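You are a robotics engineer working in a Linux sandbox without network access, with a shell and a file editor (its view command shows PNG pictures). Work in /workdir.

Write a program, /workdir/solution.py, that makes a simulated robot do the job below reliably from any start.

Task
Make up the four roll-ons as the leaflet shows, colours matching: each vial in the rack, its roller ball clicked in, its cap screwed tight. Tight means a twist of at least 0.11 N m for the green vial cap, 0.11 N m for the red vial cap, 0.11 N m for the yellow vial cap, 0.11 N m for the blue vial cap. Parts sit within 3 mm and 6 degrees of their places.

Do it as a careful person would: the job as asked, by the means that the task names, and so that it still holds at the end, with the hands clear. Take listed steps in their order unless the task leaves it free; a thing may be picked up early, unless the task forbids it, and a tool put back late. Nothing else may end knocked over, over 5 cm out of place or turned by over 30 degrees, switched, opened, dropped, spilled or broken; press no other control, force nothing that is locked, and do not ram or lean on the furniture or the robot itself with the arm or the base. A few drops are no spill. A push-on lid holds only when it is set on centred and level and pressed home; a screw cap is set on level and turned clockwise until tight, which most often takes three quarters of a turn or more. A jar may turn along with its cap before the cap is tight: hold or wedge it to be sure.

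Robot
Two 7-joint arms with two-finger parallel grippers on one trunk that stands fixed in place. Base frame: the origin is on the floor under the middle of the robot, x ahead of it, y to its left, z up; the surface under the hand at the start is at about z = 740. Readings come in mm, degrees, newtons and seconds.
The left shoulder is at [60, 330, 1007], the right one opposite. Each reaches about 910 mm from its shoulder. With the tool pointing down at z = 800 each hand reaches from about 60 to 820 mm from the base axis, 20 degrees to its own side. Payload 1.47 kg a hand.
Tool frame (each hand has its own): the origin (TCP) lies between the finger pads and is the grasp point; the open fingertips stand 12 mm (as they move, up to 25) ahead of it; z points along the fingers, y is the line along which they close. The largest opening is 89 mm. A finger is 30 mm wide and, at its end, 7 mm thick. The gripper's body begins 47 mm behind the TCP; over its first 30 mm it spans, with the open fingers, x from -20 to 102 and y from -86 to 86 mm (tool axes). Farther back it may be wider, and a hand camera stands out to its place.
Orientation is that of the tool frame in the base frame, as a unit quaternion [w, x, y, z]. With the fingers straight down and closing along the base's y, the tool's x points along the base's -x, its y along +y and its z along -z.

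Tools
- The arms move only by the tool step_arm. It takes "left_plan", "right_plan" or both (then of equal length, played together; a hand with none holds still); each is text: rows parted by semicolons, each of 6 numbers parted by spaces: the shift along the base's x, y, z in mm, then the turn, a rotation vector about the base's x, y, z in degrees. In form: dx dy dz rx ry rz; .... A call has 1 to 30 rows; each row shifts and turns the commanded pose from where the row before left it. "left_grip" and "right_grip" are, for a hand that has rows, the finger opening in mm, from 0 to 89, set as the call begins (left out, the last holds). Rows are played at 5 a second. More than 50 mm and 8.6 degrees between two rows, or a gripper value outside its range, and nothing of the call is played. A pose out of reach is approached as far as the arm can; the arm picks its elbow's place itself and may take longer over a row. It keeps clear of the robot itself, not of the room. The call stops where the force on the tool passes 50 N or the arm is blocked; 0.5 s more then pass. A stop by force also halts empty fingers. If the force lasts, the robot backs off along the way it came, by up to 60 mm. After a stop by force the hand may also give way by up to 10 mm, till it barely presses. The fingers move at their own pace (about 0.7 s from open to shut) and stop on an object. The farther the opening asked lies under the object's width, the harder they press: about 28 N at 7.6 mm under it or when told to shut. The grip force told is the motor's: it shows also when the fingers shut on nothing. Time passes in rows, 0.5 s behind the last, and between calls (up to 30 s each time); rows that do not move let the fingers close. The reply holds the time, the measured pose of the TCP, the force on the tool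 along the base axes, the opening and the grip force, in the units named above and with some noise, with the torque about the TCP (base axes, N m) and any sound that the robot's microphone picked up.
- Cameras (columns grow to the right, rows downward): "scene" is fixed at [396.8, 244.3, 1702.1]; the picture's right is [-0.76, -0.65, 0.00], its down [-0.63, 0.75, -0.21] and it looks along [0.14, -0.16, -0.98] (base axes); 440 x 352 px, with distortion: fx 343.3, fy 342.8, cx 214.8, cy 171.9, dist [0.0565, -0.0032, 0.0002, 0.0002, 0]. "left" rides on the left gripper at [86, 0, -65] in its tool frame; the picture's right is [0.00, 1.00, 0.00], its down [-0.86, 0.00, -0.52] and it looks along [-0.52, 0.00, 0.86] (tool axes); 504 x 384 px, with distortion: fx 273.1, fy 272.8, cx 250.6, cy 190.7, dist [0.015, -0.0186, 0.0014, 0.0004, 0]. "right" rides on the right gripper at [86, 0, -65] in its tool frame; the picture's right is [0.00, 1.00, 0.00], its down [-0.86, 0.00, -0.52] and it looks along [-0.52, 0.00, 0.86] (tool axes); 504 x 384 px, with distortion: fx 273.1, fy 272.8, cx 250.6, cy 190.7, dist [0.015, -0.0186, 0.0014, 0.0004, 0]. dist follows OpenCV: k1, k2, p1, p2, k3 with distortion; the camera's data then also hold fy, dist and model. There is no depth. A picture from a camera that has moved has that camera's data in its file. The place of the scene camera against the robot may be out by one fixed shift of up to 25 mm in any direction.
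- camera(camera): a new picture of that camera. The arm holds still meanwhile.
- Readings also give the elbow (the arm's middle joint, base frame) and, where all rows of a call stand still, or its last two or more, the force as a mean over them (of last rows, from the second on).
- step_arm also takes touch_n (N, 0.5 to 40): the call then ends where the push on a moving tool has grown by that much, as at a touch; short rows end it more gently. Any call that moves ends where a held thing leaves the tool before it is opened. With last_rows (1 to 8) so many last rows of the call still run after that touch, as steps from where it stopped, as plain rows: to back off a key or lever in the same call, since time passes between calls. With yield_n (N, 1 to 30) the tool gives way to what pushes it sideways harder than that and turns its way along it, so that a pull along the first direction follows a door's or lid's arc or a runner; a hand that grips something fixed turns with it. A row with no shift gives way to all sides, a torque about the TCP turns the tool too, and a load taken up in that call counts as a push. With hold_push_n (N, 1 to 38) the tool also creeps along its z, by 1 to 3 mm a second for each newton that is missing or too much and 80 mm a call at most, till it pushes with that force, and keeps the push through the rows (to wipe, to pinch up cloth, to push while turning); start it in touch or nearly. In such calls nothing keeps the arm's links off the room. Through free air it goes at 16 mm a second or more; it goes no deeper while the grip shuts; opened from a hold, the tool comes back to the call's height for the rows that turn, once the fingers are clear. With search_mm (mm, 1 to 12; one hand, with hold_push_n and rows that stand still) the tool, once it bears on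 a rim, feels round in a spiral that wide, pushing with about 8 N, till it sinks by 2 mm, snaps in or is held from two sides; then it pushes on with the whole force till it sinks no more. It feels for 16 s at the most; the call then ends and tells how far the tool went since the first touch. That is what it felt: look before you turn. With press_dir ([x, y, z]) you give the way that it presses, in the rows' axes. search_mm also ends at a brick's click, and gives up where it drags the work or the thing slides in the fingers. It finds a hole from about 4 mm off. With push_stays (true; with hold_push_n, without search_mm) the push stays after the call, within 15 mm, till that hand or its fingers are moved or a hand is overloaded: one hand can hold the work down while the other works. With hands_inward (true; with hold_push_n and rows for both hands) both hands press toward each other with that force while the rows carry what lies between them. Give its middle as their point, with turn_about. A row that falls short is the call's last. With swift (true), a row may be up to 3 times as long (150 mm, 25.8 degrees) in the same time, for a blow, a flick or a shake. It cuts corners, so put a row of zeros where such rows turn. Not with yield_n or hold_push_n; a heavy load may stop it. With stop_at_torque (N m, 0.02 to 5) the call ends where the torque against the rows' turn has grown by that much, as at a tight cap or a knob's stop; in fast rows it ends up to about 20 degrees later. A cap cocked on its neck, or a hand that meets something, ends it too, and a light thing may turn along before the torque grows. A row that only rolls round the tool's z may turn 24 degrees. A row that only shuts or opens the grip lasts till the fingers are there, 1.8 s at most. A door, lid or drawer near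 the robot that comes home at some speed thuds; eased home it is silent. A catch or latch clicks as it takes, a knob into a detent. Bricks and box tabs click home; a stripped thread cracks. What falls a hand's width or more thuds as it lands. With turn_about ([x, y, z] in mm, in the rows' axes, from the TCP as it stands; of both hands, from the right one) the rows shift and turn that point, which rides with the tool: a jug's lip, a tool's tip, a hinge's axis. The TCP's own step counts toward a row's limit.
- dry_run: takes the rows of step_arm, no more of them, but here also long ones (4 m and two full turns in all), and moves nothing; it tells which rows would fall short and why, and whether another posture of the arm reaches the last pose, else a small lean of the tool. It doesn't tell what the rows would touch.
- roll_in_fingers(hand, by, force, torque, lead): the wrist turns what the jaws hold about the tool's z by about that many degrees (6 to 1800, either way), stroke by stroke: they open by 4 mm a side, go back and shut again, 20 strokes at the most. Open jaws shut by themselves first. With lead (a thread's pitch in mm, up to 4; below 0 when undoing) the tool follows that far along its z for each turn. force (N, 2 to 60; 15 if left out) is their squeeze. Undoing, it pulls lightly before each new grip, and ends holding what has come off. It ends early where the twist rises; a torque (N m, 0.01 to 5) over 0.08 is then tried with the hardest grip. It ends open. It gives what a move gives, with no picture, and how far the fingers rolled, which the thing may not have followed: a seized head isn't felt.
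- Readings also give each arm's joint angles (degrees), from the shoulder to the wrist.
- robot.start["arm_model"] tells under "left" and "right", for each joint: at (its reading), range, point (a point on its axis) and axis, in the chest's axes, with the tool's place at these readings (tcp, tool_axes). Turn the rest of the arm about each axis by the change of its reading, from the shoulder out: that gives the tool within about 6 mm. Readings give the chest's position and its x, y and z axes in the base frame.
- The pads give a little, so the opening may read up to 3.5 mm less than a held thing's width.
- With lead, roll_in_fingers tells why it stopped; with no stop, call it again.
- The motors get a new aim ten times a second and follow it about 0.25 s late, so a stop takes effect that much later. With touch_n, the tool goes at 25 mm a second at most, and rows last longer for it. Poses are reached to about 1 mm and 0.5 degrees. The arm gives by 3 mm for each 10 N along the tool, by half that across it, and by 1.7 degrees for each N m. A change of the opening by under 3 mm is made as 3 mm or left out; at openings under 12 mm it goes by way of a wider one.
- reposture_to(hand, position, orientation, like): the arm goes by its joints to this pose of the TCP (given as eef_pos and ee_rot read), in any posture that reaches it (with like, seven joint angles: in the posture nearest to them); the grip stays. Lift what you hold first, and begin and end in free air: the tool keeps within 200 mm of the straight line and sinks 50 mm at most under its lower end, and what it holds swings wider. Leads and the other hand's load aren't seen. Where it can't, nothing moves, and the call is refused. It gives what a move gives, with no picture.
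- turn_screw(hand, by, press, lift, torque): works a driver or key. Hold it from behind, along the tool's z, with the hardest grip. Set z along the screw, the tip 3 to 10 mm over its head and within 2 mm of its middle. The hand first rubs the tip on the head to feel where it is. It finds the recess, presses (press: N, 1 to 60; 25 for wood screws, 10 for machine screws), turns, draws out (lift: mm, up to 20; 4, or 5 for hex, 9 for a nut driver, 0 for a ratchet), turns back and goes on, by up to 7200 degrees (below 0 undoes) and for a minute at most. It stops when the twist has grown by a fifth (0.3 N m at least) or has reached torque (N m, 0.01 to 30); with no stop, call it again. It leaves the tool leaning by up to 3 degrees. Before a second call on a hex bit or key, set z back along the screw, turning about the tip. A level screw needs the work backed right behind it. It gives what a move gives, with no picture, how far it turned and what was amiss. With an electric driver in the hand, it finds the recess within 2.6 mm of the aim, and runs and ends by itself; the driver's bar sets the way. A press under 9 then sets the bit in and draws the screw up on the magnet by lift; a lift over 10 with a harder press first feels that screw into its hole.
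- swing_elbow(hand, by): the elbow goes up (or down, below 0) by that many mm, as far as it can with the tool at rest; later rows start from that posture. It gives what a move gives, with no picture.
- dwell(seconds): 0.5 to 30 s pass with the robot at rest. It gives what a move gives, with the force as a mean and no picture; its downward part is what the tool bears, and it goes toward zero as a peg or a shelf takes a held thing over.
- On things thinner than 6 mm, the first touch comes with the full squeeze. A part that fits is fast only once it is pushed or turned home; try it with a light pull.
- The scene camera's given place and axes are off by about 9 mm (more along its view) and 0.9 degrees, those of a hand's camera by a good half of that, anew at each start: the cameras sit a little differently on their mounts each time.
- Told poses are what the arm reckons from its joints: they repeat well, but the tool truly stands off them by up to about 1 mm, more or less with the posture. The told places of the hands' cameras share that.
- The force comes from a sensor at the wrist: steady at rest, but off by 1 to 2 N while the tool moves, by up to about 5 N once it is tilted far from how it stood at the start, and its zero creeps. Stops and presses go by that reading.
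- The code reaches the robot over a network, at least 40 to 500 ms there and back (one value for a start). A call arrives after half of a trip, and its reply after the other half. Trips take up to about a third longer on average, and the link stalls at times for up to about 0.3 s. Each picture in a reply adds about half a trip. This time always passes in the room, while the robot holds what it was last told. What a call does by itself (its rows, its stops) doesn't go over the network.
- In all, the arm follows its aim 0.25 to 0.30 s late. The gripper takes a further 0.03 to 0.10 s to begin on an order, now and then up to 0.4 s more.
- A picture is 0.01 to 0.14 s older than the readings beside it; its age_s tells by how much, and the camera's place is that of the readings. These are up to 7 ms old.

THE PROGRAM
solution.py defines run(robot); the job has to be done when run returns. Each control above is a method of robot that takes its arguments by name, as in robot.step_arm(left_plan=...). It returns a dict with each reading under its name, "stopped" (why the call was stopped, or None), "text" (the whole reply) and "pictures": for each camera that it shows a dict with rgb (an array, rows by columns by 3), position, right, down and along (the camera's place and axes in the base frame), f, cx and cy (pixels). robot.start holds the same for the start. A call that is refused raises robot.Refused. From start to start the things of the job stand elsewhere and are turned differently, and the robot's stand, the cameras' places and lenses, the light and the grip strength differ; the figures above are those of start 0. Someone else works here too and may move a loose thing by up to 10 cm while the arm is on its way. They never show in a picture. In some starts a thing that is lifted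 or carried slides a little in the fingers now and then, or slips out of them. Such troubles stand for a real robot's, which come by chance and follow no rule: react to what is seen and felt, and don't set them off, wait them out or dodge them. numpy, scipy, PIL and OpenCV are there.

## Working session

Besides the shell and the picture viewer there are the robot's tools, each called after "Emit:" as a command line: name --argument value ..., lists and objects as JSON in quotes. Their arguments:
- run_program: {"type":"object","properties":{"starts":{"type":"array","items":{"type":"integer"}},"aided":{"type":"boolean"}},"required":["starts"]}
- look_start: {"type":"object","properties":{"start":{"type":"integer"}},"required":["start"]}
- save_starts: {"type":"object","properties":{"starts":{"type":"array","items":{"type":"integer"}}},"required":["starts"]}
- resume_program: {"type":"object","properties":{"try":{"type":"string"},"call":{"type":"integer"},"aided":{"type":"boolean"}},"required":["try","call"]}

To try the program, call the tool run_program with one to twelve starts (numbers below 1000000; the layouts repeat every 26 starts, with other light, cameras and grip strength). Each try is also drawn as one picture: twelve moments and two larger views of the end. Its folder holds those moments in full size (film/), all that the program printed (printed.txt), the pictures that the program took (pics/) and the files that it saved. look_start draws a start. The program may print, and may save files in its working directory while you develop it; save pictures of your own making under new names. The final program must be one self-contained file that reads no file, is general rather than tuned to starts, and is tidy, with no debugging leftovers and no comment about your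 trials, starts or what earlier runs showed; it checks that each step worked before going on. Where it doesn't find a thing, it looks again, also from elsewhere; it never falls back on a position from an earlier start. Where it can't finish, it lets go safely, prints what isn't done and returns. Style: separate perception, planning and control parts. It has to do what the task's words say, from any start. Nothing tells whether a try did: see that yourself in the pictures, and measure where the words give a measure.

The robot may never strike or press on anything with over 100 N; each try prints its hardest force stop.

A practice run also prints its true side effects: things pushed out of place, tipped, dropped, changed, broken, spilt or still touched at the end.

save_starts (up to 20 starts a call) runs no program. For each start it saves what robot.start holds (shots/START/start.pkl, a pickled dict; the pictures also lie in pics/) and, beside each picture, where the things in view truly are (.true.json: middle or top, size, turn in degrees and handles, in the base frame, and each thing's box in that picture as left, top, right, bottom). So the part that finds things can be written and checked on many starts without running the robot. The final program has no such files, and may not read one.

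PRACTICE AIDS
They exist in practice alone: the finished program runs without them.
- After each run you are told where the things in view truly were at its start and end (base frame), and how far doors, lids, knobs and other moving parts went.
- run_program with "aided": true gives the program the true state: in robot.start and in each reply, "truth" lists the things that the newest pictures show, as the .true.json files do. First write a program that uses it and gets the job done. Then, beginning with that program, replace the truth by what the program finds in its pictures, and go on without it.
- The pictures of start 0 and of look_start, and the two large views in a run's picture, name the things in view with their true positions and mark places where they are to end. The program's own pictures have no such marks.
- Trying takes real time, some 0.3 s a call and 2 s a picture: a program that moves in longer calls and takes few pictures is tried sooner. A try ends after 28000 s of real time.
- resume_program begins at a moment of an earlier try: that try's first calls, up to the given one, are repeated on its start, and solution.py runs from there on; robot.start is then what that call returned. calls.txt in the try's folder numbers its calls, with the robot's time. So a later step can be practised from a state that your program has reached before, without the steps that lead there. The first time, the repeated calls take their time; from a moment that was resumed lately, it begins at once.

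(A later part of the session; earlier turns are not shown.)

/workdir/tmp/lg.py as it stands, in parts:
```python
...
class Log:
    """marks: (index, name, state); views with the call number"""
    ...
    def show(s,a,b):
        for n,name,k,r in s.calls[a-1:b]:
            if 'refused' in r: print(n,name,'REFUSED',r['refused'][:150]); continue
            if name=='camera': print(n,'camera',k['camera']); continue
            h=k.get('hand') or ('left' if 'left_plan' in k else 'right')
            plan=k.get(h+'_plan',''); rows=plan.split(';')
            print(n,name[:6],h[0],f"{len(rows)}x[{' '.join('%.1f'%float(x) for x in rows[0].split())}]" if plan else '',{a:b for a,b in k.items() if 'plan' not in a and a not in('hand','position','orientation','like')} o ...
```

```bash
cd /workdir && cat src/i_transfer.py; cat tmp/lg.py tmp/x.py tmp/logwrap.py
```

```text
# ======================================================================================
# Planning: grasps and transfers
# ======================================================================================

COVER = 82.0            # free moves keep above this layer over the table, where things may stand
RELEASE = 10.0          # how much wider than a part the fingers open to let it go
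SLANTS = (0, 15, 30, 45, 60, 74, 82, 90, 98, 106, 120, 135, 150, 165, 180)      # of the tool to a part's axis


@dataclass
class Approach:
    """Tool poses on a straight line from free air down to the work, and the opening for it."""
    path: np.ndarray
    opening: float
    cost: float
    part: Part

    @property
    def way_out(self):
        return unit(self.path[0, :3, 3] - self.path[-1, :3, 3])


@dataclass
class Transfer:
    """How a hand is to pick a part up, and where to lay it if it cannot go home in that grasp."""
    hand: str
    pick: Approach
    stopover: np.ndarray = None


def on_pads(points, tools, gap):
    """How far inside the outline of the pads some points lie, for each of several tool poses."""
    local = (points - tools[..., None, :3, 3]) @ tools[..., :3, :3]
    excess = np.stack([np.abs(local[..., 0]) - PAD_HALF_WIDTH, local[..., 2] - fingertip(gap)], axis=-1) + 4
    return 4 - np.linalg.norm(np.maximum(excess, 0), axis=-1) - np.minimum(excess.max(axis=-1), 0)


def firmness(kind, grasps):
    """For tool poses in a part's frame, the share of a firm grasp that the pads get of it."""
    inside = on_pads(np.arange(kind.hold[0] + 0.25, kind.hold[1], 0.5)[:, None] * Z, grasps, kind.width)
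    return np.minimum(0.5 * np.sum(ramp(inside, 0.5, 3), axis=-1) / kind.firm_length, 1)


def span(kind, grasp):
    """The opening at which the fingers meet a part, with the tool at this pose in its frame."""
    return round(np.ptp(np.vstack([segment.outline() for segment in kind.segments]) @ grasp[:3, 1]))


def spins_of(kind, pose):
    """Turns about a part's axis that leave it as it is, the first with its x as high as can be."""
    if kind.square:
        return np.arange(0.0, 360, 90)
    return heading_of(pose[2]) + np.array([-10, 10, *range(0, 360, 20)])


def side_grasps(part, world, homeward):
    """Tool poses that hold a loose part by its sides, clear of the ground, with their costs."""
    kind, tip, found = part.kind, fingertip(part.kind.width), []
    spheres = np.vstack([gripper_spheres(kind.width), gripper_spheres(kind.width + 12)])
    lows = np.arange(kind.lowest_pad if homeward else -24.0, kind.hold[1], 1.5)
    for spin, slant in itertools.product(spins_of(kind, part.pose), SLANTS):
        grasp = hand_pose((0, 0, 0), spin, slant) @ shift((min(kind.radius, 11) - tip) * Z)
        tool = part.pose @ grasp
        tilt, roll = angle_between(tool[:3, 2], -Z), abs(angle_between(tool[:3, 1], Z) - 90)
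        if tilt > 62 or roll > 22:
            continue
        lowest = apply(grasp, [(x, 0, tip - 4) for x in (4 - PAD_HALF_WIDTH, PAD_HALF_WIDTH - 4)])[:, 2].min() - 4
        tools = np.array([part.pose @ shift((low - lowest) * Z) @ grasp for low in lows])
        fingers = apply_each(tools, spheres[spheres[:, 3] < 7, :3])
        sunk = np.max(world.ground(fingers) + 1.0 + spheres[spheres[:, 3] < 7, 3] - fingers[..., 2], axis=1)
        tools[:, :3, 3] += np.maximum(sunk, 0)[:, None] * upward(tool) / upward(tool)[2]
        firm = firmness(kind, inverse(part.pose) @ tools)
        aside = np.abs(apply(inverse(part.pose), apply_each(tools, (tip - 8) * Z[None])[:, 0])[:, 2] - np.mean(kind.hold))
        costs = 250 * (1 - firm) + 1.5 * tilt + 4 * roll + 0.3 * aside + np.where(firm < 0.3 + 0.3 * homeward, np.inf, 0)
        for _ in range(1 if homeward and kind is ROLLER else 4):
            best = costs.argmin()
            if np.isfinite(costs[best]):
                found += [(costs[best], tools[best]), (costs[best], tools[best] @ turn(180 * Z))]
            costs[max(best - 1, 0):best + 2] = np.inf
    return found


def end_grasps(part, world):
    """Tool poses that hold a lying part by its two ends, with their costs."""
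    axis, length, found = part.pose[:3, 2], part.kind.length, []
    spheres = np.vstack([gripper_spheres(length), gripper_spheres(length + 7)])
    spheres = spheres[spheres[:, 3] < 7]
    offsets = [shift((aside, 0, depth - fingertip(length))) for aside in range(-11, 12) for depth in (3, 4, 5, 6)]
    for tilt, skew in itertools.product(range(-60, 61, 15), (0, -15, 15, -30, 30)) if abs(axis[2]) < 0.3 else ():
        closing = apply(turn(skew * Z), axis)
        tools = turn(tilt * closing, part.middle) @ frame(closing[2] * closing - Z, closing, part.middle) @ offsets
        inside = on_pads(apply(part.pose, np.outer((6, length - 6), Z)), tools, length).min(axis=1)
        centres = apply_each(tools, spheres[:, :3])
        room = np.minimum(clearance(world.obstacles([part]), centres, spheres[:, 3], 8.0) - 0.8,
                          4 * clearance(world.ground_solids(), centres, spheres[:, 3], 8.0))
        costs = 20 + 1.5 * abs(tilt) + 3 * abs(skew) + 100 * ramp(inside, 6, 2) ** 2 + 100 * ramp(room, 5, 0) ** 2
        best = np.argmin(np.where((inside > 2) & (room > 0), costs, np.inf))
        if inside[best] > 2 and room[best] > 0:
            found += [(costs[best], tools[best]), (costs[best], tools[best] @ turn(180 * Z))]
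    return found


def grasps(part, world, homeward):
    """Tool poses for a loose part, with their costs, the cheapest first; what has failed comes late."""
    found = side_grasps(part, world, homeward) + ([] if homeward else end_grasps(part, world))
    return sorted(((cost + 120 * sum(distance(tool[:3, 3], other[:3, 3]) < 6 for other in part.failed), tool)
                   for cost, tool in found), key=lambda entry: entry[0])


class Planner:
    """Plans for one arm at a time, while the other rests in a known posture."""

    def __init__(self, world, arms, resting):
        self.world, self.arms, self.resting = world, arms, resting

    def idle_arm(self, hand):
        other = HANDS[1 - HANDS.index(hand)]
        arm, joints = self.arms[other], self.resting[other]
        spheres = np.vstack([
            np.column_stack([arm.links(joints), Arm.LINK_RADII]),
            placed_spheres(arm.forward(joints)[0], np.array([(20, 0, -70, 110), (0, 0, -10, 60)])),
            (*(arm.shoulder - 60 * Z), 90), (*(arm.shoulder - 190 * Z), 90)])
        return [Solid(shift(sphere[:3]), np.zeros(3), skin=sphere[3] + 15) for sphere in spheres]

    def mover(self, hand, gap, part=None, grasp=None, cover=COVER):
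        """A mover for a hand that holds the part, if any, with the tool at this pose in the part's frame."""
        load = None if grasp is None else placed_spheres(inverse(grasp), part.kind.spheres)
        solids = self.world.ground_solids(cover) + self.world.obstacles([part]) + self.idle_arm(hand)
        return Mover(self.arms[hand], solids, gap, load)

    def approach(self, tool, way_out, gaps, part=None, grasp=None):
        """The straight way to a tool pose, if the hand has room on it at each opening; else None."""
        obstacles, room = self.world.obstacles([part]), np.inf
        line = np.array([shift(rise * way_out) @ tool for rise in (0, 4, 9, 15, 23, 33, 45, 60, 80)])
        for gap in gaps:
            spheres = gripper_spheres(round(gap))
            centres, radii = apply_each(line, spheres[:, :3]), spheres[:, 3] + 3 * (spheres[:, 3] > 7)
            room = min(room, clearance(obstacles, centres, radii, 10.0).min())
            if room < 0.8 or clearance(self.world.ground_solids(), centres[:2], radii, 10.0).min() < -0.3:
                return None
        spheres = gripper_spheres(round(max(gaps)), coarse=True)
        if grasp is not None:
            spheres = np.vstack([spheres, placed_spheres(inverse(grasp), part.kind.spheres)])
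        rises = np.arange(40.0, 150.0, 5.0)
        centres = apply(tool, spheres[:, :3]) + rises[:, None, None] * way_out
        free = clearance(self.world.ground_solids(COVER) + obstacles, centres, spheres[:, 3]) >= Mover.MARGIN - 2
        if not free.any():
            return None
        path = np.array([shift(rise * way_out) @ tool for rise in np.linspace(rises[free.argmax()], 0, 4)])
        return Approach(path, max(gaps), 120 * ramp(room, 5, 0.8) ** 2 + 20 * ramp(room, 10, 5), part)

    def postures(self, hand, approach):
        """Postures at the top of an approach from which the arm can follow it, with their costs."""
        postures, costs = self.mover(hand, approach.opening, approach.part, cover=0.0).postures(approach.path)
        return postures, costs + approach.cost

    def best(self, hand, approaches, enough=4):
        """The cheapest of some approaches that the arm can follow, and its cost; or None."""
        found = []
        for approach in sorted(filter(None, approaches), key=lambda approach: approach.cost):
            costs = self.postures(hand, approach)[1]
            if len(costs):
                found.append((approach, costs.min()))
            if sum(cost < 90 for _, cost in found) >= enough:
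                break
        return min(found, key=lambda entry: entry[1], default=None)

    def pick(self, part, tool):
        """The approach to a grasp, with the fingers as wide as there is room for; or None."""
        options, grasp = [], inverse(part.pose) @ tool
        width = span(part.kind, grasp)
        for spare, cost in ((16, 0), (11, 20), (7, 70), (5, 140)):
            option = self.approach(tool, upward(tool), (width + spare, width), part, grasp)
            if option is not None:
                options.append(replace(option, cost=option.cost + cost))
                if option.cost < 20:
                    break
        return min(options, key=lambda option: option.cost, default=None)

    def deliveries(self, part, grasp, goal, way_out):
        """The approaches by which a part in a grasp can be brought to a pose and let go."""
        width, kind = span(part.kind, grasp), part.kind
        spins = spins_of(kind, goal) - (0 if kind.square else heading_of(np.cross(grasp[:3, 1], Z)))
        tools = [goal @ turn(spin * Z) @ grasp for spin in spins]
        return [self.approach(tool, way_out, (width + RELEASE, width), part, grasp)
                for tool in tools if tool[2, 2] < 0.2 and abs(tool[:3, 1] @ way_out) < 0.1]

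    def set_downs(self, part, grasp, goal):
        """Deliveries to a resting place; where the fingers would meet the ground first, to just above it."""
        for height in (0.5, 3, 6):
            found = [replace(approach, cost=approach.cost + 10 * height)
                     for approach in self.deliveries(part, grasp, shift(height * Z) @ goal, Z) if approach]
            if found:
                break
        return found

    def homecomings(self, part, grasp):
        seat = self.world.seat(part)
        return self.deliveries(part, grasp, seat, seat[:3, 2])

    def direct(self, part, enough=3):
        """The cheapest transfer that takes a part home in one grasp, or None."""
        found, endings = [], {}
        for cost, tool in grasps(part, self.world, homeward=True):
            if len(found) >= enough or (found and cost > min(total for total, _ in found)):
                break
            grasp = inverse(part.pose) @ tool
            shape = (*np.round(grasp[2], 1), round(np.hypot(*grasp[:2, 3])))
            for hand, (pick, pick_cost) in self.picks(part, tool):
                if (hand, shape) not in endings:
                    endings[hand, shape] = self.best(hand, self.homecomings(part, grasp))
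                if endings[hand, shape] is not None:
                    found.append((cost + pick_cost + endings[hand, shape][1], Transfer(hand, pick)))
        return min(found, key=lambda entry: entry[0], default=(0, None))

    def picks(self, part, tool):
        """The hands that can get to a grasp, each with its approach and the cost."""
        hands = [hand for hand in HANDS if len(self.arms[hand].postures(tool))]
        pick = self.pick(part, tool) if hands else None
        return [(hand, way) for hand in hands for way in [self.best(hand, [pick])] if way is not None]

    def free_spots(self, part, count=3):
        """Places with room around them, on the board or the table, that both hands reach well."""
        spots = np.array([(x, y, 0.0) for x in range(350, 661, 15) for y in range(-240, 241, 15)])
        spots[:, 2] = self.world.ground(spots)
        ring = (part.kind.length / 2 + 22) * np.array([level(heading) for heading in range(0, 360, 30)])
        even = np.all(self.world.ground(spots[:, None] + ring) == spots[:, 2:], axis=1)
        room = clearance(self.world.obstacles([part]), spots[:, None] + 10 * Z, part.kind.length / 2, 90.0)
        reach = np.max([np.linalg.norm((spots - arm.shoulder)[:, :2], axis=1) for arm in self.arms.values()], axis=0)
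        costs = np.where(even & (room > 30), np.maximum(reach, 560) - 2 * room + 0.1 * np.abs(spots[:, 0] - 440), np.inf)
        chosen = []
        while len(chosen) < count and np.isfinite(costs.min()):
            chosen.append(spots[costs.argmin()])
            costs[np.linalg.norm(spots - chosen[-1], axis=1) < 70] = np.inf
        return chosen

    def stopovers(self, part, standing):
        """Poses in which a part could rest on its way."""
        kind, poses = part.kind, []
        for spot in self.free_spots(part):
            if standing:
                poses += [shift(spot) @ turn(yaw * Z) for yaw in (0, 30, 60)[:1 + 2 * kind.square]]
            else:
                poses += [frame(level(heading), Z, spot + kind.radius * Z) @ shift(-kind.length / 2 * Z)
                          for heading in (180, 135, 225, 90, 270, 45, 315, 0)]
        return poses

    def indirect(self, part):
        """A transfer to a resting place from which the part can go home, or None."""
        holds = []
        for cost, tool in grasps(part, self.world, homeward=False):
            holds += [(cost + way[1], hand, way[0]) for hand, way in self.picks(part, tool)]
            if len(holds) >= 14:
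                break
        holds.sort(key=lambda hold: hold[0])
        goals = self.stopovers(part, False)
        if part.kind is VIAL:
            goals = self.stopovers(part, True) + goals
        for goal in goals if holds else []:
            ways = (Transfer(hand, pick, goal) for _, hand, pick in holds
                    if self.best(hand, self.set_downs(part, inverse(part.pose) @ pick.path[-1], goal)))
            transfer = next(ways, None)
            if transfer is not None and self.direct_from(part, goal):
                return transfer
        return None

    def direct_from(self, part, pose):
        now, part.pose = part.pose, pose
        cost, transfer = self.direct(part, enough=1)
        part.pose = now
        return transfer is not None

    def transfer(self, part):
        cost, transfer = self.direct(part)
        if transfer is None or cost > 330 or transfer.pick.cost > 100:
            transfer = min(filter(None, (transfer, self.indirect(part))), default=None,
                           key=lambda way: way.pick.cost + 50 * (way.stopover is not None) + cost / 4 * (way is transfer))
        if transfer is None:
            raise Setback(f"there is no way to pick the {part} up")
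        return transfer

    def overhead(self, part, height, gaps):
        """The hand and approach that put the TCP over a seated part, at this height in its frame."""
        approaches = [self.approach(part.pose @ hand_pose(height * Z, yaw), part.pose[:3, 2], gaps, part)
                      for yaw in range(0, 360, 20)]
        options = []
        for hand, approach in itertools.product(HANDS, filter(None, approaches)):
            postures, costs = self.postures(hand, approach)
            costs = costs + 3 * np.maximum(np.abs(postures[:, 6]) - 50, 0)      # the wrist is to turn both ways
            options += [(costs.min(), hand, approach, postures, costs)] if len(costs) else []
        if not options:
            raise Setback(f"no hand gets over the {part}")
        return min(options, key=lambda option: option[0])[1:]
exec(open('/workdir/tmp/dev.py').read())
class Log:
    """marks: (index, name, state); views with the call number"""
    def __init__(s,run):
        d=glob.glob(f'runs/{run}')[0]; s.st,s.log=pickle.load(open(d+'/log.pkl','rb'))
        s.marks=[]; s.cams=[]; s.calls=[]; last=s.st; n=0
        for name,k,r in s.log:
            if name=='mark': s.marks.append((n,k['part'],k['state'])); continue
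            n+=1; s.calls.append((n,name,k,r))
            if name=='camera': s.cams.append((n,k['camera'],r,last))
            elif 'refused' not in r: last=r
        ch=pose_of(np.array(s.st['chest axes']).T,s.st['chest position']); s.arms={h:Arm(s.st['arm_model'][h],ch) for h in HANDS}
    def world(s,state):
        w=World(); w.rack,w.board,w.leaflet=state['rack'],state['board'],state['leaflet']
        for p in w.parts.values(): p.pose,p.seated,p.fast,p.done=state['parts'][str(p)]
        return w
    def views(s,n,state,count=1):
        out=[]
        for m,h,r,last in [c for c in s.cams if c[0]<=n][-count:]:
            v=mkview(r['pictures'][h],h,last,state['mounts']); v.truth={t['name']:t for t in r.get('truth',[])}; v.n=m; out.append(v)
        return out
    def each(s,prefix):
        for n,name,state in s.marks:
            if name.startswith(prefix):
                w=s.world(state); ps=[p for p in w.parts.values() if name.endswith(str(p))]
                yield n,name,state,w,(ps[0] if ps else None)
    def show(s,a,b):
        for n,name,k,r in s.calls[a-1:b]:
            if 'refused' in r: print(n,name,'REFUSED',r['refused'][:150]); continue
            if name=='camera': print(n,'camera',k['camera']); continue
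            h=k.get('hand') or ('left' if 'left_plan' in k else 'right')
            plan=k.get(h+'_plan',''); rows=plan.split(';')
            print(n,name[:6],h[0],f"{len(rows)}x[{' '.join('%.1f'%float(x) for x in rows[0].split())}]" if plan else '',{a:b for a,b in k.items() if 'plan' not in a and a not in('hand','position','orientation','like')} or '',np.array(r[h+'_eef_pos']),'F',np.array(r[h+'_ft_force']),'M',np.array(r[h+'_moment']).round(2).tolist(),'gap',r[h+'_finger_gap'],r['stopped'] or '',r.get('heard') or '')

# ---- dev tracing
import traceback, types
_R=None
def _d(v):
    if isinstance(v,np.ndarray) and v.shape==(4,4): return '(%.1f %.1f %.1f|%.2f %.2f %.2f)'%(*v[:3,3],*v[:3,2])
    if isinstance(v,np.ndarray): return str(v.round(2))
    if isinstance(v,(float,np.floating)): return '%.2f'%v
    if isinstance(v,Part): return str(v)
    if isinstance(v,Transfer): return '%s tilt%.0f open%.0f cost%.0f%s'%(v.hand,angle_between(v.pick.path[-1][:3,2],-Z),v.pick.opening,v.pick.cost,' STOPOVER' if v.stopover is not None else '')
    if isinstance(v,(bool,np.bool_,int,str)) or v is None: return str(v)
    return '.'
def _state(): return {'rack':_J.world.rack,'board':_J.world.board,'leaflet':_J.world.leaflet,'mounts':dict(_J.inspector.mounts),'parts':{str(p):(p.pose,p.seated,p.fast,p.done) for p in _J.world.parts.values()},'resting':dict(_J.pilot.planner.resting),'working':_J.pilot.working,'held':(str(_J.handler.part),_J.handler.grasp,_J.handler.top)}
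def _trace(owner,name,extra=None):
    f=owner[name] if isinstance(owner,dict) else getattr(owner,name)
    def g(*a,**k):
        before=[x.pose for x in a if isinstance(x,Part)]
        _R.log.append(('mark',{'part':name+' '+' '.join(str(x) for x in a if isinstance(x,(Part,str))),'state':_state()},{}))
        t=time.time(); r=f(*a,**k)
        print('%4d %4.0fs %s(%s) -> %s %s'%(sum(n!='mark' for n,_,_ in _R.log),time.time()-_R.t0,name,', '.join(str(x) for x in a if isinstance(x,(Part,str))),_d(r),extra(r,before,*a) if extra else ''),flush=True)
        return r
    if isinstance(owner,dict): owner[name]=g
    else: setattr(owner,name,g)
def _moved(r,before,*a):
    p=[x for x in a if isinstance(x,Part)][0]; new=r if isinstance(r,np.ndarray) else p.pose
    if new is None or before[0] is None: return ''
    m=p.kind.painted_middle*Z
    return 'moved %s turned %.1f'%((apply(new,m)-apply(before[0],m)).round(1),angle_between(new[:3,2],before[0][:3,2]))
_G=globals()
for _n in ('track_part','glance_at'): _trace(_G,_n,_moved)
_trace(_G,'slide_in_fingers')
_trace(_G,'track_rack',lambda r,b,v,w:_d(w.rack)+' yaw %.1f'%heading_of(w.rack[:3,0]))
_trace(_G,'track_roll_on',lambda r,b,v,w,c:'neck off '+str(apply(inverse(w.seat(w.parts[VIAL,c])),apply(w.parts[VIAL,c].pose,72*Z))[:2].round(1)) )
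_trace(Planner,'transfer'); _trace(Inspector,'search'); _trace(Inspector,'survey',lambda r,b,s,v:'missing '+str([str(p) for p in s.world.parts.values() if p.pose is None]))
_trace(Handler,'lower',lambda r,b,s,goal,way,*a:'height %.1f lateral %.1f force %s'%(s.height_over(goal,way),np.linalg.norm(np.cross(s.tool[:3,3]-goal[:3,3],way)),s.control.force(s.hand).round(1)))
for _n in ('pick_up','fit_in','put_down','press_home','click_in','screw_down','recover'): _trace(Handler,_n,lambda r,b,s,*a:'gap %.1f'%s.control.gap(s.hand))
_trace(Control,'roll',lambda r,b,*a:str(r))
_init=Job.__init__
def _ini(s,robot):
    global _J; _J=s; _init(s,robot)
Job.__init__=_ini
_run=run
def run(robot):
    global _R
    _R=Logged(robot); import sys; _out=sys.stdout; sys.stdout=open('trace.txt','w')
    try: _run(_R)
    except Exception: traceback.print_exc(file=__import__('sys').stdout)
    finally:
        _R.save(); sys.stdout.close(); sys.stdout=_out
        print(*[l.strip()[:90] for l in open('trace.txt').read().splitlines() if not l[:4].strip().isdigit()][-8:],sep='|')


import pickle, time
class Logged:
    def __init__(s, robot):
        s._r, s.start, s.Refused, s.log, s.t0 = robot, robot.start, robot.Refused, [], time.time()
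    def __getattr__(s, name):
        def call(**k):
            t = time.time()
            try:
                r = getattr(s._r, name)(**k)
            except s.Refused as e:
                s.log.append((name, k, {'refused': str(e)})); print('   REFUSED', name, e); raise
            r['real'] = time.time() - t; r['wall'] = time.time()
            s.log.append((name, k, r)); return r
        return call
    def save(s):
        pickle.dump((s.start, s.log), open('log.pkl', 'wb'))
        print('real %.0f s, of it in calls %.0f' % (time.time() - s.t0, sum(r.get('real', 0) for n, k, r in s.log)))
```

```bash
cd /workdir && cat runs/019_start5/trace.txt | cut -c1-170 | tail -n 120
```

```text
 436  696s track_part(green cap) -> 0.33 moved [ 0. -0. -0.] turned 0.2
 436  699s transfer(green cap) -> right tilt8 open40 cost0 
 440  703s glance_at(green cap) -> (681.6 -166.7 760.0|-0.78 -0.63 0.00) moved [-0.3  0.4  0. ] turned 0.0
 445  709s lower() -> False height -0.3 lateral 1.1 force [ 0.   0.2 -0.2]
 447  712s pick_up(green cap) -> None gap 23.8
 448  713s slide_in_fingers(green cap) -> -0.50 
 454  720s slide_in_fingers(green cap) -> 0.00 
 459  730s lower() -> True height 1.3 lateral 0.3 force [0.1 0.7 0.7]
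 461  732s fit_in() -> None gap 33.5
 466  739s track_rack() -> True (532.0 -56.4 782.0|0.00 0.00 1.00) yaw -81.3
 466  739s track_roll_on(green) -> 1.50 neck off [-0.1  0.8]
 466  740s track_roll_on(red) -> 1.50 neck off [0. 1.]
 466  740s track_roll_on(yellow) -> 0.00 neck off [0.1 0.4]
 466  741s track_roll_on(blue) -> 1.50 neck off [0.1 0.8]
 475  753s lower() -> False height -0.7 lateral 1.1 force [ 0.  -0.6 -0.7]
 476  806s roll(left) -> . (535.0, 'the twist at the wrist rose to the torque asked for')
 477  807s screw_down(green cap) -> None gap 34.7
 482  811s track_rack() -> True (531.9 -56.4 781.9|0.01 0.00 1.00) yaw -81.3
 482  812s track_roll_on(green) -> -3.00 neck off [-0.7  0. ]
 482  812s track_roll_on(red) -> 1.50 neck off [-0.1 -0.4]
 482  813s track_roll_on(yellow) -> 0.00 neck off [-0.  -0.1]
 482  813s track_roll_on(blue) -> 1.50 neck off [-0.4  0.3]
 487  822s track_part(red cap) -> 1.00 moved [-1.2  2.4  0.1] turned 1.8
 487  823s transfer(red cap) -> right tilt15 open40 cost0 
 491  828s glance_at(red cap) -> (469.3 -276.0 761.7|-0.94 -0.23 -0.26) moved [0.8 0.6 0. ] turned 0.0
 496  834s lower() -> False height -0.6 lateral 0.9 force [0.1 0.7 0.3]
 498  839s pick_up(red cap) -> None gap 23.8
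 499  839s slide_in_fingers(red cap) -> 1.00 
   REFUSED reposture_to it found no way there; nothing moved
   REFUSED reposture_to it found no way there; nothing moved
   REFUSED reposture_to it found no way there; nothing moved
   REFUSED reposture_to it found no way there; nothing moved
   REFUSED reposture_to it found no way there; nothing moved
   REFUSED reposture_to it found no way there; nothing moved
   REFUSED reposture_to it found no way there; nothing moved
Setback: reposture_to was refused: it found no way there; nothing moved.
 526  883s lower() -> False height 0.4 lateral 0.1 force [-0.7 -0.5  1.7]
 528  885s put_down() -> None gap 33.5
 528  885s recover() -> None gap 33.5
 533  892s track_rack() -> True (532.0 -56.7 782.6|-0.01 0.00 1.00) yaw -81.3
 533  893s track_roll_on(green) -> 0.00 neck off [-0.3  0.2]
 533  893s track_roll_on(red) -> 0.00 neck off [0.2 0.5]
 533  894s track_roll_on(yellow) -> 0.00 neck off [0.2 0.6]
 533  894s track_roll_on(blue) -> 1.50 neck off [-0.4  0.7]
 538  904s track_part(yellow cap) -> 0.52 moved [-0.1  0.2 -0. ] turned 1.0
 538  905s transfer(yellow cap) -> right tilt0 open40 cost0 
 542  910s glance_at(yellow cap) -> (480.9 -203.4 760.0|0.59 -0.80 0.00) moved [-0.1  0.   0. ] turned 0.0
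 544  914s lower() -> False height 0.0 lateral 0.4 force [-0.1  0.2 -0.3]
 546  918s pick_up(yellow cap) -> None gap 23.8
 547  919s slide_in_fingers(yellow cap) -> 0.00 
   REFUSED reposture_to it found no way there; nothing moved
 555  935s slide_in_fingers(yellow cap) -> 0.00 
 560  945s lower() -> True height 8.9 lateral 0.8 force [0.  0.6 0. ]
 563  955s fit_in() -> None gap 33.5
 570  963s track_rack() -> True (531.7 -57.0 782.3|-0.00 0.00 1.00) yaw -81.3
 570  964s track_roll_on(green) -> -3.00 neck off [-0.4  0.5]
 570  964s track_roll_on(red) -> 1.50 neck off [0.4 0.2]
 570  964s track_roll_on(yellow) -> 0.00 neck off [0.5 1. ]
 570  965s track_roll_on(blue) -> 1.50 neck off [-0.   0.7]
 580  980s lower() -> False height 0.1 lateral 0.1 force [-0.5 -0.5 -0.3]
 581 1031s roll(left) -> . (526.0, 'the twist at the wrist rose to the torque asked for')
 582 1032s screw_down(yellow cap) -> None gap 35.5
 588 1037s track_rack() -> True (532.0 -57.2 782.0|0.01 0.00 1.00) yaw -81.3
 588 1037s track_roll_on(green) -> -1.50 neck off [-0.6  0.2]
 588 1038s track_roll_on(red) -> 0.00 neck off [0.1 0.3]
 588 1038s track_roll_on(yellow) -> -3.00 neck off [ 0.  -0.5]
 588 1039s track_roll_on(blue) -> 1.50 neck off [-0.1  0.4]
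 598 1052s track_part(blue cap) -> 0.64 moved [0.6 0.8 0. ] turned 0.1
 598 1053s transfer(blue cap) -> right tilt0 open40 cost0 
 602 1058s glance_at(blue cap) -> (670.8 -389.8 752.0|-0.43 0.90 0.00) moved [ 0.9 -1.   0. ] turned 0.0
 605 1063s lower() -> False height 0.1 lateral 0.3 force [ 0.2  0.3 -0.3]
 607 1068s pick_up(blue cap) -> None gap 23.8
 608 1068s slide_in_fingers(blue cap) -> 4.50 
 612 1077s slide_in_fingers(blue cap) -> 2.50 
 614 1084s lower() -> True height 16.1 lateral 0.9 force [0.5 0.1 1.1]
Setback: the blue cap did not go into its place.
 620 1134s lower() -> False height -1.0 lateral 0.2 force [ 0.4  0.3 -0.6]
 622 1137s put_down() -> None gap 33.1
 622 1137s recover() -> None gap 33.1
 627 1142s track_rack() -> True (531.7 -57.5 782.1|-0.00 -0.00 1.00) yaw -81.7
 627 1142s track_roll_on(green) -> -1.50 neck off [-0.7 -0.2]
 627 1143s track_roll_on(red) -> 0.00 neck off [-0.2  0.8]
 627 1143s track_roll_on(yellow) -> 0.00 neck off [-0.2  0.4]
 627 1143s track_roll_on(blue) -> None neck off [-0.1  0.4]
 634 1153s track_part(red cap) -> 0.29 moved [ 0.6 -0.9  0. ] turned 0.1
 634 1154s transfer(red cap) -> left tilt0 open40 cost0 
 638 1159s glance_at(red cap) -> (413.2 119.2 752.0|-1.00 0.01 0.00) moved [0.1 0.3 0. ] turned 0.0
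 643 1166s lower() -> False height -0.3 lateral 0.5 force [-0.7 -0.3 -0.7]
 645 1170s pick_up(red cap) -> None gap 23.8
 646 1171s slide_in_fingers(red cap) -> 0.00 
 652 1185s slide_in_fingers(red cap) -> 0.00 
 657 1196s lower() -> True height 8.6 lateral 0.4 force [-0.6 -0.3 -0.2]
 660 1203s fit_in() -> None gap 33.5
 666 1211s track_rack() -> True (531.4 -57.9 781.8|0.01 0.00 1.00) yaw -81.8
 666 1212s track_roll_on(green) -> -3.00 neck off [-0.7  0.4]
 666 1212s track_roll_on(red) -> 0.00 neck off [-0.4  0.2]
 666 1213s track_roll_on(yellow) -> -3.00 neck off [-0.3  0.1]
 666 1213s track_roll_on(blue) -> -1.68 neck off [-30.2 -27.1]
 674 1225s lower() -> False height -0.8 lateral 1.2 force [-0.6 -0.6 -0.2]
 675 1278s roll(left) -> . (516.0, 'the twist at the wrist rose to the torque asked for')
 676 1280s screw_down(red cap) -> None gap 36.3
 681 1284s track_rack() -> True (531.3 -57.6 781.8|0.00 0.00 1.00) yaw -81.7
 681 1285s track_roll_on(green) -> 0.00 neck off [-1.2  0.5]
 681 1285s track_roll_on(red) -> -1.50 neck off [-0.3 -0. ]
 681 1286s track_roll_on(yellow) -> -3.00 neck off [-0.6  0.3]
 681 1286s track_roll_on(blue) -> -40.13 neck off [-12.8 -30. ]
Setback: the blue roller ball is nowhere to be seen.
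 761 1379s recover() -> None gap 88.9
 765 1384s track_rack() -> True (531.4 -57.4 781.9|-0.00 0.00 1.00) yaw -81.7
 765 1385s track_roll_on(green) -> 0.00 neck off [-0.8  0.6]
 765 1386s track_roll_on(red) -> -3.00 neck off [-0.1  0.3]
 765 1386s track_roll_on(yellow) -> -3.00 neck off [-0.2  0.7]
 765 1386s track_roll_on(blue) -> -5.19 neck off [  0.8 -56.8]
 790 1417s search(blue roller ball) -> None 
 795 1424s track_part(blue roller ball) -> 0.20 moved [-0.9 -1.1  1.1] turned 9.1
 797 1425s track_part(blue roller ball) -> 0.31 moved [-0.5 -0.5  0.5] turned 3.5
Setback: there is no way to pick the blue roller ball up.
 797 1427s recover() -> None gap 88.9
Not done: blue roller ball, blue cap.
real 1433 s, of it in calls 1311
```

```bash
cd /workdir && cat > tmp/q.py <<'E'
exec(open('tmp/lg.py').read())
L=Log('019_start5'); L.show(606,622)
for n,name,k,r in L.calls[606:622]:
    t={x['name']:x for x in r.get('truth',[])}
    for nm,x in t.items():
        if 'mint' in nm or 'blue' in nm: print(n,nm,{a:b for a,b in x.items() if a not in('name','box','handles')})
print(L.calls[614][3]['text'])
E
python3 tmp/q.py; grep -n "rack has been moved" -B6 runs/019_start5/trace.txt | cut -c1-150 | head -60
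```

```text
606 step_a r 1x[0.0 0.0 0.0 0.0 0.0 0.0] {'right_grip': 0.0} [ 662.2 -372.2  766.6] F [ 0.3  0.3 -0.3] M [-0.04, 0.02, 0.01] gap 23.8  
607 step_a r 8x[-0.1 0.2 11.9 -0.0 -0.0 0.0]  [ 661.3 -370.8  861.6] F [-0.2  0.3 -0.4] M [-0.05, -0.05, 0.0] gap 23.8  
608 camera right
609 repost r   [ 661.7 -370.7  990.9] F [ 0.1  0.5 -0.4] M [-0.07, 0.0, 0.0] gap 23.8  
610 repost r   [ 563.2 -146.2  907.3] F [ 0.6 -0.2  0. ] M [-0.02, 0.04, 0.08] gap 23.8  
611 camera right
612 camera right
613 step_a r 4x[-0.1 -0.0 -8.2 -0.0 0.0 0.0] {'touch_n': 7} [ 562.6 -146.8  874.2] F [ 0.9 -0.2  0. ] M [-0.04, 0.05, 0.13] gap 23.8  
614 step_a r 23x[-0.0 -0.0 -1.5 0.0 0.0 0.0] {'touch_n': 4} [ 562.6 -146.   860.5] F [0.5 0.1 1.1] M [0.0, 0.05, 0.11] gap 23.8 stopped in row 12 (right hand): the force on the tool changed by as much as was asked; the commanded pose now lies on the row's line, as far along as the tool got 
615 step_a r 1x[0.0 0.0 0.0 0.0 0.0 0.0] {'hold_push_n': 10, 'search_mm': 5, 'press_dir': [-0.01152740241673687, -0.0030906217623485827, -0.9999287809892488]} [ 559.3 -145.6  840.8] F [ 0.8 -0.2  0.9] M [-0.01, 0.03, 0.11] gap 23.8 stopped in row 1 (right hand): it sank and bears again, or is held from two sides; the commanded pose is now the measured one 
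616 step_a r 6x[0.6 -0.2 11.0 -0.4 -0.0 0.1]  [ 562.3 -146.7  907.1] F [ 1.2 -0.5 -1.2] M [0.06, 0.09, 0.14] gap 23.8  
617 repost r   [ 562.2 -145.6 1030.8] F [ 0.6  0.  -0.9] M [0.01, 0.07, 0.09] gap 23.8  
618 repost r   [ 374.8 -120.   866.8] F [ 0.2  0.3 -0.7] M [-0.05, 0.05, 0.0] gap 23.8  
619 step_a r 8x[-0.0 -0.0 -9.4 -0.0 0.0 -0.0] {'touch_n': 7} [ 375.2 -120.   791.7] F [ 0.1  0.1 -1.1] M [-0.03, 0.04, 0.0] gap 23.8  
620 step_a r 14x[0.0 0.0 -1.5 0.0 0.0 0.0] {'touch_n': 4} [ 375.  -120.2  770.5] F [ 0.4  0.3 -0.6] M [-0.06, 0.08, 0.0] gap 23.8  
621 step_a r 1x[0.0 0.0 0.0 0.0 0.0 0.0] {'right_grip': 33.8} [ 375.1 -120.2  770.5] F [0.4 0.4 0. ] M [-0.07, 0.05, 0.0] gap 33.1  
622 step_a r 8x[0.0 0.0 12.0 0.0 0.0 0.0]  [ 375.3 -120.1  866.1] F [ 0.2  0.3 -0.6] M [-0.05, 0.02, 0.0] gap 33.1  
607 mint oil vial {'centre': [554.0, -129.0, 796.0], 'size': [24.0, 24.0, 72.0], 'yaw': 9.0, 'tilt': 0, 'foot_top_z': [760.0, 832.0]}
607 blue roller ball {'centre': [554.0, -129.0, 836.0], 'size': [15.0, 15.0, 24.0], 'yaw': -92.0, 'tilt': 0, 'foot_top_z': [824.0, 848.0]}
607 blue vial cap {'centre': [662.0, -372.0, 847.0], 'size': [24.0, 24.0, 35.0], 'yaw': -124.0, 'tilt': 90, 'foot_top_z': [835.0, 859.0]}
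608 mint oil vial {'centre': [554.0, -129.0, 796.0], 'size': [24.0, 24.0, 72.0], 'yaw': 9.0, 'tilt': 0, 'foot_top_z': [760.0, 832.0]}
608 blue roller ball {'centre': [554.0, -129.0, 836.0], 'size': [15.0, 15.0, 24.0], 'yaw': -92.0, 'tilt': 0, 'foot_top_z': [824.0, 848.0]}
608 blue vial cap {'centre': [662.0, -372.0, 847.0], 'size': [24.0, 24.0, 35.0], 'yaw': -131.0, 'tilt': 90, 'foot_top_z': [835.0, 859.0]}
609 mint oil vial {'centre': [554.0, -129.0, 796.0], 'size': [24.0, 24.0, 72.0], 'yaw': 9.0, 'tilt': 0, 'foot_top_z': [760.0, 832.0]}
609 blue roller ball {'centre': [554.0, -129.0, 836.0], 'size': [15.0, 15.0, 24.0], 'yaw': -92.0, 'tilt': 0, 'foot_top_z': [824.0, 848.0]}
609 blue vial cap {'centre': [662.0, -372.0, 976.0], 'size': [24.0, 24.0, 35.0], 'yaw': 36.0, 'tilt': 90, 'foot_top_z': [964.0, 988.0]}
610 mint oil vial {'centre': [554.0, -129.0, 796.0], 'size': [24.0, 24.0, 72.0], 'yaw': 9.0, 'tilt': 0, 'foot_top_z': [760.0, 832.0]}
610 blue roller ball {'centre': [554.0, -129.0, 836.0], 'size': [15.0, 15.0, 24.0], 'yaw': -92.0, 'tilt': 0, 'foot_top_z': [824.0, 848.0]}
610 blue vial cap {'centre': [557.0, -133.0, 906.0], 'size': [24.0, 24.0, 35.0], 'yaw': -65.0, 'tilt': 1, 'foot_top_z': [889.0, 924.0]}
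611 mint oil vial {'centre': [554.0, -129.0, 796.0], 'size': [24.0, 24.0, 72.0], 'yaw': 9.0, 'tilt': 0, 'foot_top_z': [760.0, 832.0]}
611 blue roller ball {'centre': [554.0, -129.0, 836.0], 'size': [15.0, 15.0, 24.0], 'yaw': -92.0, 'tilt': 0, 'foot_top_z': [824.0, 848.0]}
611 blue vial cap {'centre': [557.0, -134.0, 906.0], 'size': [24.0, 24.0, 35.0], 'yaw': -65.0, 'tilt': 1, 'foot_top_z': [889.0, 924.0]}
612 mint oil vial {'centre': [554.0, -129.0, 796.0], 'size': [24.0, 24.0, 72.0], 'yaw': 9.0, 'tilt': 0, 'foot_top_z': [760.0, 832.0]}
612 blue roller ball {'centre': [554.0, -129.0, 836.0], 'size': [15.0, 15.0, 24.0], 'yaw': -92.0, 'tilt': 0, 'foot_top_z': [824.0, 848.0]}
612 blue vial cap {'centre': [557.0, -133.0, 906.0], 'size': [24.0, 24.0, 35.0], 'yaw': -65.0, 'tilt': 1, 'foot_top_z': [889.0, 924.0]}
613 mint oil vial {'centre': [554.0, -129.0, 796.0], 'size': [24.0, 24.0, 72.0], 'yaw': 9.0, 'tilt': 0, 'foot_top_z': [760.0, 832.0]}
613 blue roller ball {'centre': [554.0, -129.0, 836.0], 'size': [15.0, 15.0, 24.0], 'yaw': -92.0, 'tilt': 0, 'foot_top_z': [824.0, 848.0]}
613 blue vial cap {'centre': [557.0, -134.0, 873.0], 'size': [24.0, 24.0, 35.0], 'yaw': -65.0, 'tilt': 1, 'foot_top_z': [856.0, 891.0]}
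614 mint oil vial {'centre': [554.0, -130.0, 796.0], 'size': [24.0, 24.0, 72.0], 'yaw': 9.0, 'tilt': 1, 'foot_top_z': [760.0, 832.0]}
614 blue roller ball {'centre': [554.0, -130.0, 836.0], 'size': [15.0, 15.0, 24.0], 'yaw': -92.0, 'tilt': 1, 'foot_top_z': [824.0, 848.0]}
614 blue vial cap {'centre': [557.0, -133.0, 860.0], 'size': [24.0, 24.0, 35.0], 'yaw': -65.0, 'tilt': 1, 'foot_top_z': [842.0, 877.0]}
615 mint oil vial {'centre': [553.0, -131.0, 796.0], 'size': [24.0, 24.0, 72.0], 'yaw': 8.0, 'tilt': 2, 'foot_top_z': [760.0, 833.0]}
615 blue roller ball {'centre': [553.0, -132.0, 836.0], 'size': [15.0, 15.0, 24.0], 'yaw': -92.0, 'tilt': 2, 'foot_top_z': [824.0, 848.0]}
615 blue vial cap {'centre': [553.0, -133.0, 841.0], 'size': [24.0, 24.0, 35.0], 'yaw': -66.0, 'tilt': 2, 'foot_top_z': [823.0, 859.0]}
616 mint oil vial {'centre': [556.0, -134.0, 862.0], 'size': [24.0, 24.0, 72.0], 'yaw': 9.0, 'tilt': 1, 'foot_top_z': [826.0, 898.0]}
616 blue roller ball {'centre': [556.0, -134.0, 902.0], 'size': [15.0, 15.0, 24.0], 'yaw': -91.0, 'tilt': 1, 'foot_top_z': [890.0, 914.0]}
616 blue vial cap {'centre': [557.0, -134.0, 907.0], 'size': [24.0, 24.0, 35.0], 'yaw': -65.0, 'tilt': 1, 'foot_top_z': [889.0, 924.0]}
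617 mint oil vial {'centre': [556.0, -133.0, 986.0], 'size': [24.0, 24.0, 72.0], 'yaw': 9.0, 'tilt': 1, 'foot_top_z': [949.0, 1022.0]}
617 blue roller ball {'centre': [556.0, -133.0, 1026.0], 'size': [15.0, 15.0, 24.0], 'yaw': -91.0, 'tilt': 1, 'foot_top_z': [1014.0, 1037.0]}
617 blue vial cap {'centre': [556.0, -133.0, 1030.0], 'size': [24.0, 24.0, 35.0], 'yaw': -65.0, 'tilt': 1, 'foot_top_z': [1012.0, 1048.0]}
618 mint oil vial {'centre': [420.0, -120.0, 853.0], 'size': [24.0, 24.0, 72.0], 'yaw': 90.0, 'tilt': 90, 'foot_top_z': [838.0, 868.0]}
618 blue roller ball {'centre': [380.0, -120.0, 853.0], 'size': [15.0, 15.0, 24.0], 'yaw': -91.0, 'tilt': 90, 'foot_top_z': [843.0, 863.0]}
618 blue vial cap {'centre': [376.0, -120.0, 853.0], 'size': [24.0, 24.0, 35.0], 'yaw': -131.0, 'tilt': 90, 'foot_top_z': [840.0, 865.0]}
619 mint oil vial {'centre': [420.0, -120.0, 777.0], 'size': [24.0, 24.0, 72.0], 'yaw': 90.0, 'tilt': 90, 'foot_top_z': [762.0, 792.0]}
619 blue roller ball {'centre': [380.0, -120.0, 777.0], 'size': [15.0, 15.0, 24.0], 'yaw': -91.0, 'tilt': 90, 'foot_top_z': [767.0, 787.0]}
619 blue vial cap {'centre': [376.0, -120.0, 777.0], 'size': [24.0, 24.0, 35.0], 'yaw': -123.0, 'tilt': 90, 'foot_top_z': [765.0, 789.0]}
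620 mint oil vial {'centre': [420.0, -121.0, 756.0], 'size': [24.0, 24.0, 72.0], 'yaw': 90.0, 'tilt': 90, 'foot_top_z': [741.0, 771.0]}
620 blue roller ball {'centre': [380.0, -120.0, 756.0], 'size': [15.0, 15.0, 24.0], 'yaw': -91.0, 'tilt': 90, 'foot_top_z': [746.0, 766.0]}
620 blue vial cap {'centre': [376.0, -120.0, 756.0], 'size': [24.0, 24.0, 35.0], 'yaw': -121.0, 'tilt': 90, 'foot_top_z': [744.0, 768.0]}
621 mint oil vial {'centre': [420.0, -119.0, 752.0], 'size': [24.0, 24.0, 72.0], 'yaw': 90.0, 'tilt': 90, 'foot_top_z': [740.0, 764.0]}
621 blue roller ball {'centre': [380.0, -119.0, 752.0], 'size': [15.0, 15.0, 24.0], 'yaw': -90.0, 'tilt': 90, 'foot_top_z': [743.0, 761.0]}
621 blue vial cap {'centre': [375.0, -119.0, 752.0], 'size': [24.0, 24.0, 35.0], 'yaw': 90.0, 'tilt': 90, 'foot_top_z': [737.0, 767.0]}
622 mint oil vial {'centre': [420.0, -119.0, 752.0], 'size': [24.0, 24.0, 72.0], 'yaw': 90.0, 'tilt': 90, 'foot_top_z': [740.0, 764.0]}
622 blue roller ball {'centre': [380.0, -119.0, 752.0], 'size': [15.0, 15.0, 24.0], 'yaw': -90.0, 'tilt': 90, 'foot_top_z': [743.0, 761.0]}
622 blue vial cap {'centre': [375.0, -119.0, 752.0], 'size': [24.0, 24.0, 35.0], 'yaw': 90.0, 'tilt': 90, 'foot_top_z': [737.0, 767.0]}
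time: 1063.6
left_eef_pos: [329.8, 340.5, 1069.7]
left_ee_rot: [0.003, 0.002, 1.0, -0.001]
left_ft_force: [-1.0, -0.3, -0.6]
left_mean force: [-1.04, -0.53, -0.69]
left_moment: [0.02, -0.15, 0.01]
left_finger_gap: 88.5
left_grasp_force: 0.1
left_joint angles: [46.5, -51.0, -29.8, 133.8, -22.7, 92.7, -154.7]
left_elbow: [-58.2, 492.1, 1227.0]
right_eef_pos: [559.3, -145.6, 840.8]
right_ee_rot: [0.606, -0.374, -0.582, -0.393]
right_ft_force: [0.8, -0.2, 0.9]
right_mean force: [0.47, 0.54, 7.35]
right_moment: [-0.01, 0.03, 0.11]
right_finger_gap: 23.8
right_grasp_force: 27.6
right_joint angles: [137.8, -79.2, -124.7, 82.4, 23.9, 85.1, -122.6]
right_elbow: [307.0, -494.9, 1032.0]
right joints allow a turn about the tool's z of: [310.0, -80.0]
the right tool went since the first touch: [-3.7, 0.2, -19.2]
chest position: [0.1, -0.1, 1007.1]
chest axes: [[1.0, 0.0, 0.0], [0.0, 1.0, 0.0], [0.0, 0.0, 1.0]]
stops so far: 1, the hardest at 51 N
stopped in row 1 (right hand): it sank and bears again, or is held from two sides; the commanded pose is now the measured one
100- 316  515s fit_in() -> None gap 24.6
101- 321  520s track_rack() -> True (532.1 -56.6 781.9|-0.00 0.00 1.00) yaw -81.3
102- 321  520s track_roll_on(green) -> 1.50 neck off [-0.2  0.2]
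103- 321  520s track_roll_on(red) -> 0.08 neck off [-0.5  0.1]
104- 321  521s track_roll_on(yellow) -> 0.00 neck off [0.5 0.6]
105- 321  521s track_roll_on(blue) -> 1.50 neck off [0.1 0.9]
106:Setback: the rack has been moved.
--
122- 362  589s fit_in() -> None gap 24.6
123- 367  596s track_rack() -> True (531.8 -56.3 782.4|-0.00 0.00 1.00) yaw -81.3
124- 367  597s track_roll_on(green) -> 0.00 neck off [-0.2 -0. ]
125- 367  597s track_roll_on(red) -> 1.50 neck off [-0.3  0.4]
126- 367  598s track_roll_on(yellow) -> 0.00 neck off [-0.2  0.3]
127- 367  598s track_roll_on(blue) -> 0.00 neck off [0.1 1.1]
128:Setback: the rack has been moved.
129- 373  609s recover() -> None gap 0.0
130- 378  615s track_rack() -> True (531.7 -56.9 782.2|0.01 0.00 1.00) yaw -81.4
131- 378  615s track_roll_on(green) -> 1.50 neck off [-0.1 -0.4]
132- 378  616s track_roll_on(red) -> 1.50 neck off [-0.1 -0.4]
133- 378  616s track_roll_on(yellow) -> 0.00 neck off [-0.3 -0.3]
134- 378  617s track_roll_on(blue) -> 1.50 neck off [0.  0.2]
135:Setback: the rack has been moved.
136- 382  623s recover() -> None gap 0.0
137- 387  627s track_rack() -> True (532.2 -56.4 781.4|0.01 -0.00 1.00) yaw -81.2
138- 387  628s track_roll_on(green) -> 1.50 neck off [-0.7  0.2]
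139- 387  628s track_roll_on(red) -> 0.00 neck off [-0.5 -0.1]
140- 387  629s track_roll_on(yellow) -> 0.00 neck off [-0.3  0.4]
141- 387  629s track_roll_on(blue) -> 1.50 neck off [0.1 0.4]
142:Setback: the rack has been moved.
143- 391  636s recover() -> None gap 0.0
144- 396  641s track_rack() -> True (531.8 -56.7 782.4|0.01 0.00 1.00) yaw -81.4
145- 396  641s track_roll_on(green) -> 0.00 neck off [-0.4 -0.2]
146- 396  642s track_roll_on(red) -> 0.00 neck off [0.1 0.3]
147- 396  643s track_roll_on(yellow) -> 0.00 neck off [-0.   0.1]
148- 396  643s track_roll_on(blue) -> 1.50 neck off [-0.2 -0. ]
149:Setback: the rack has been moved.
```

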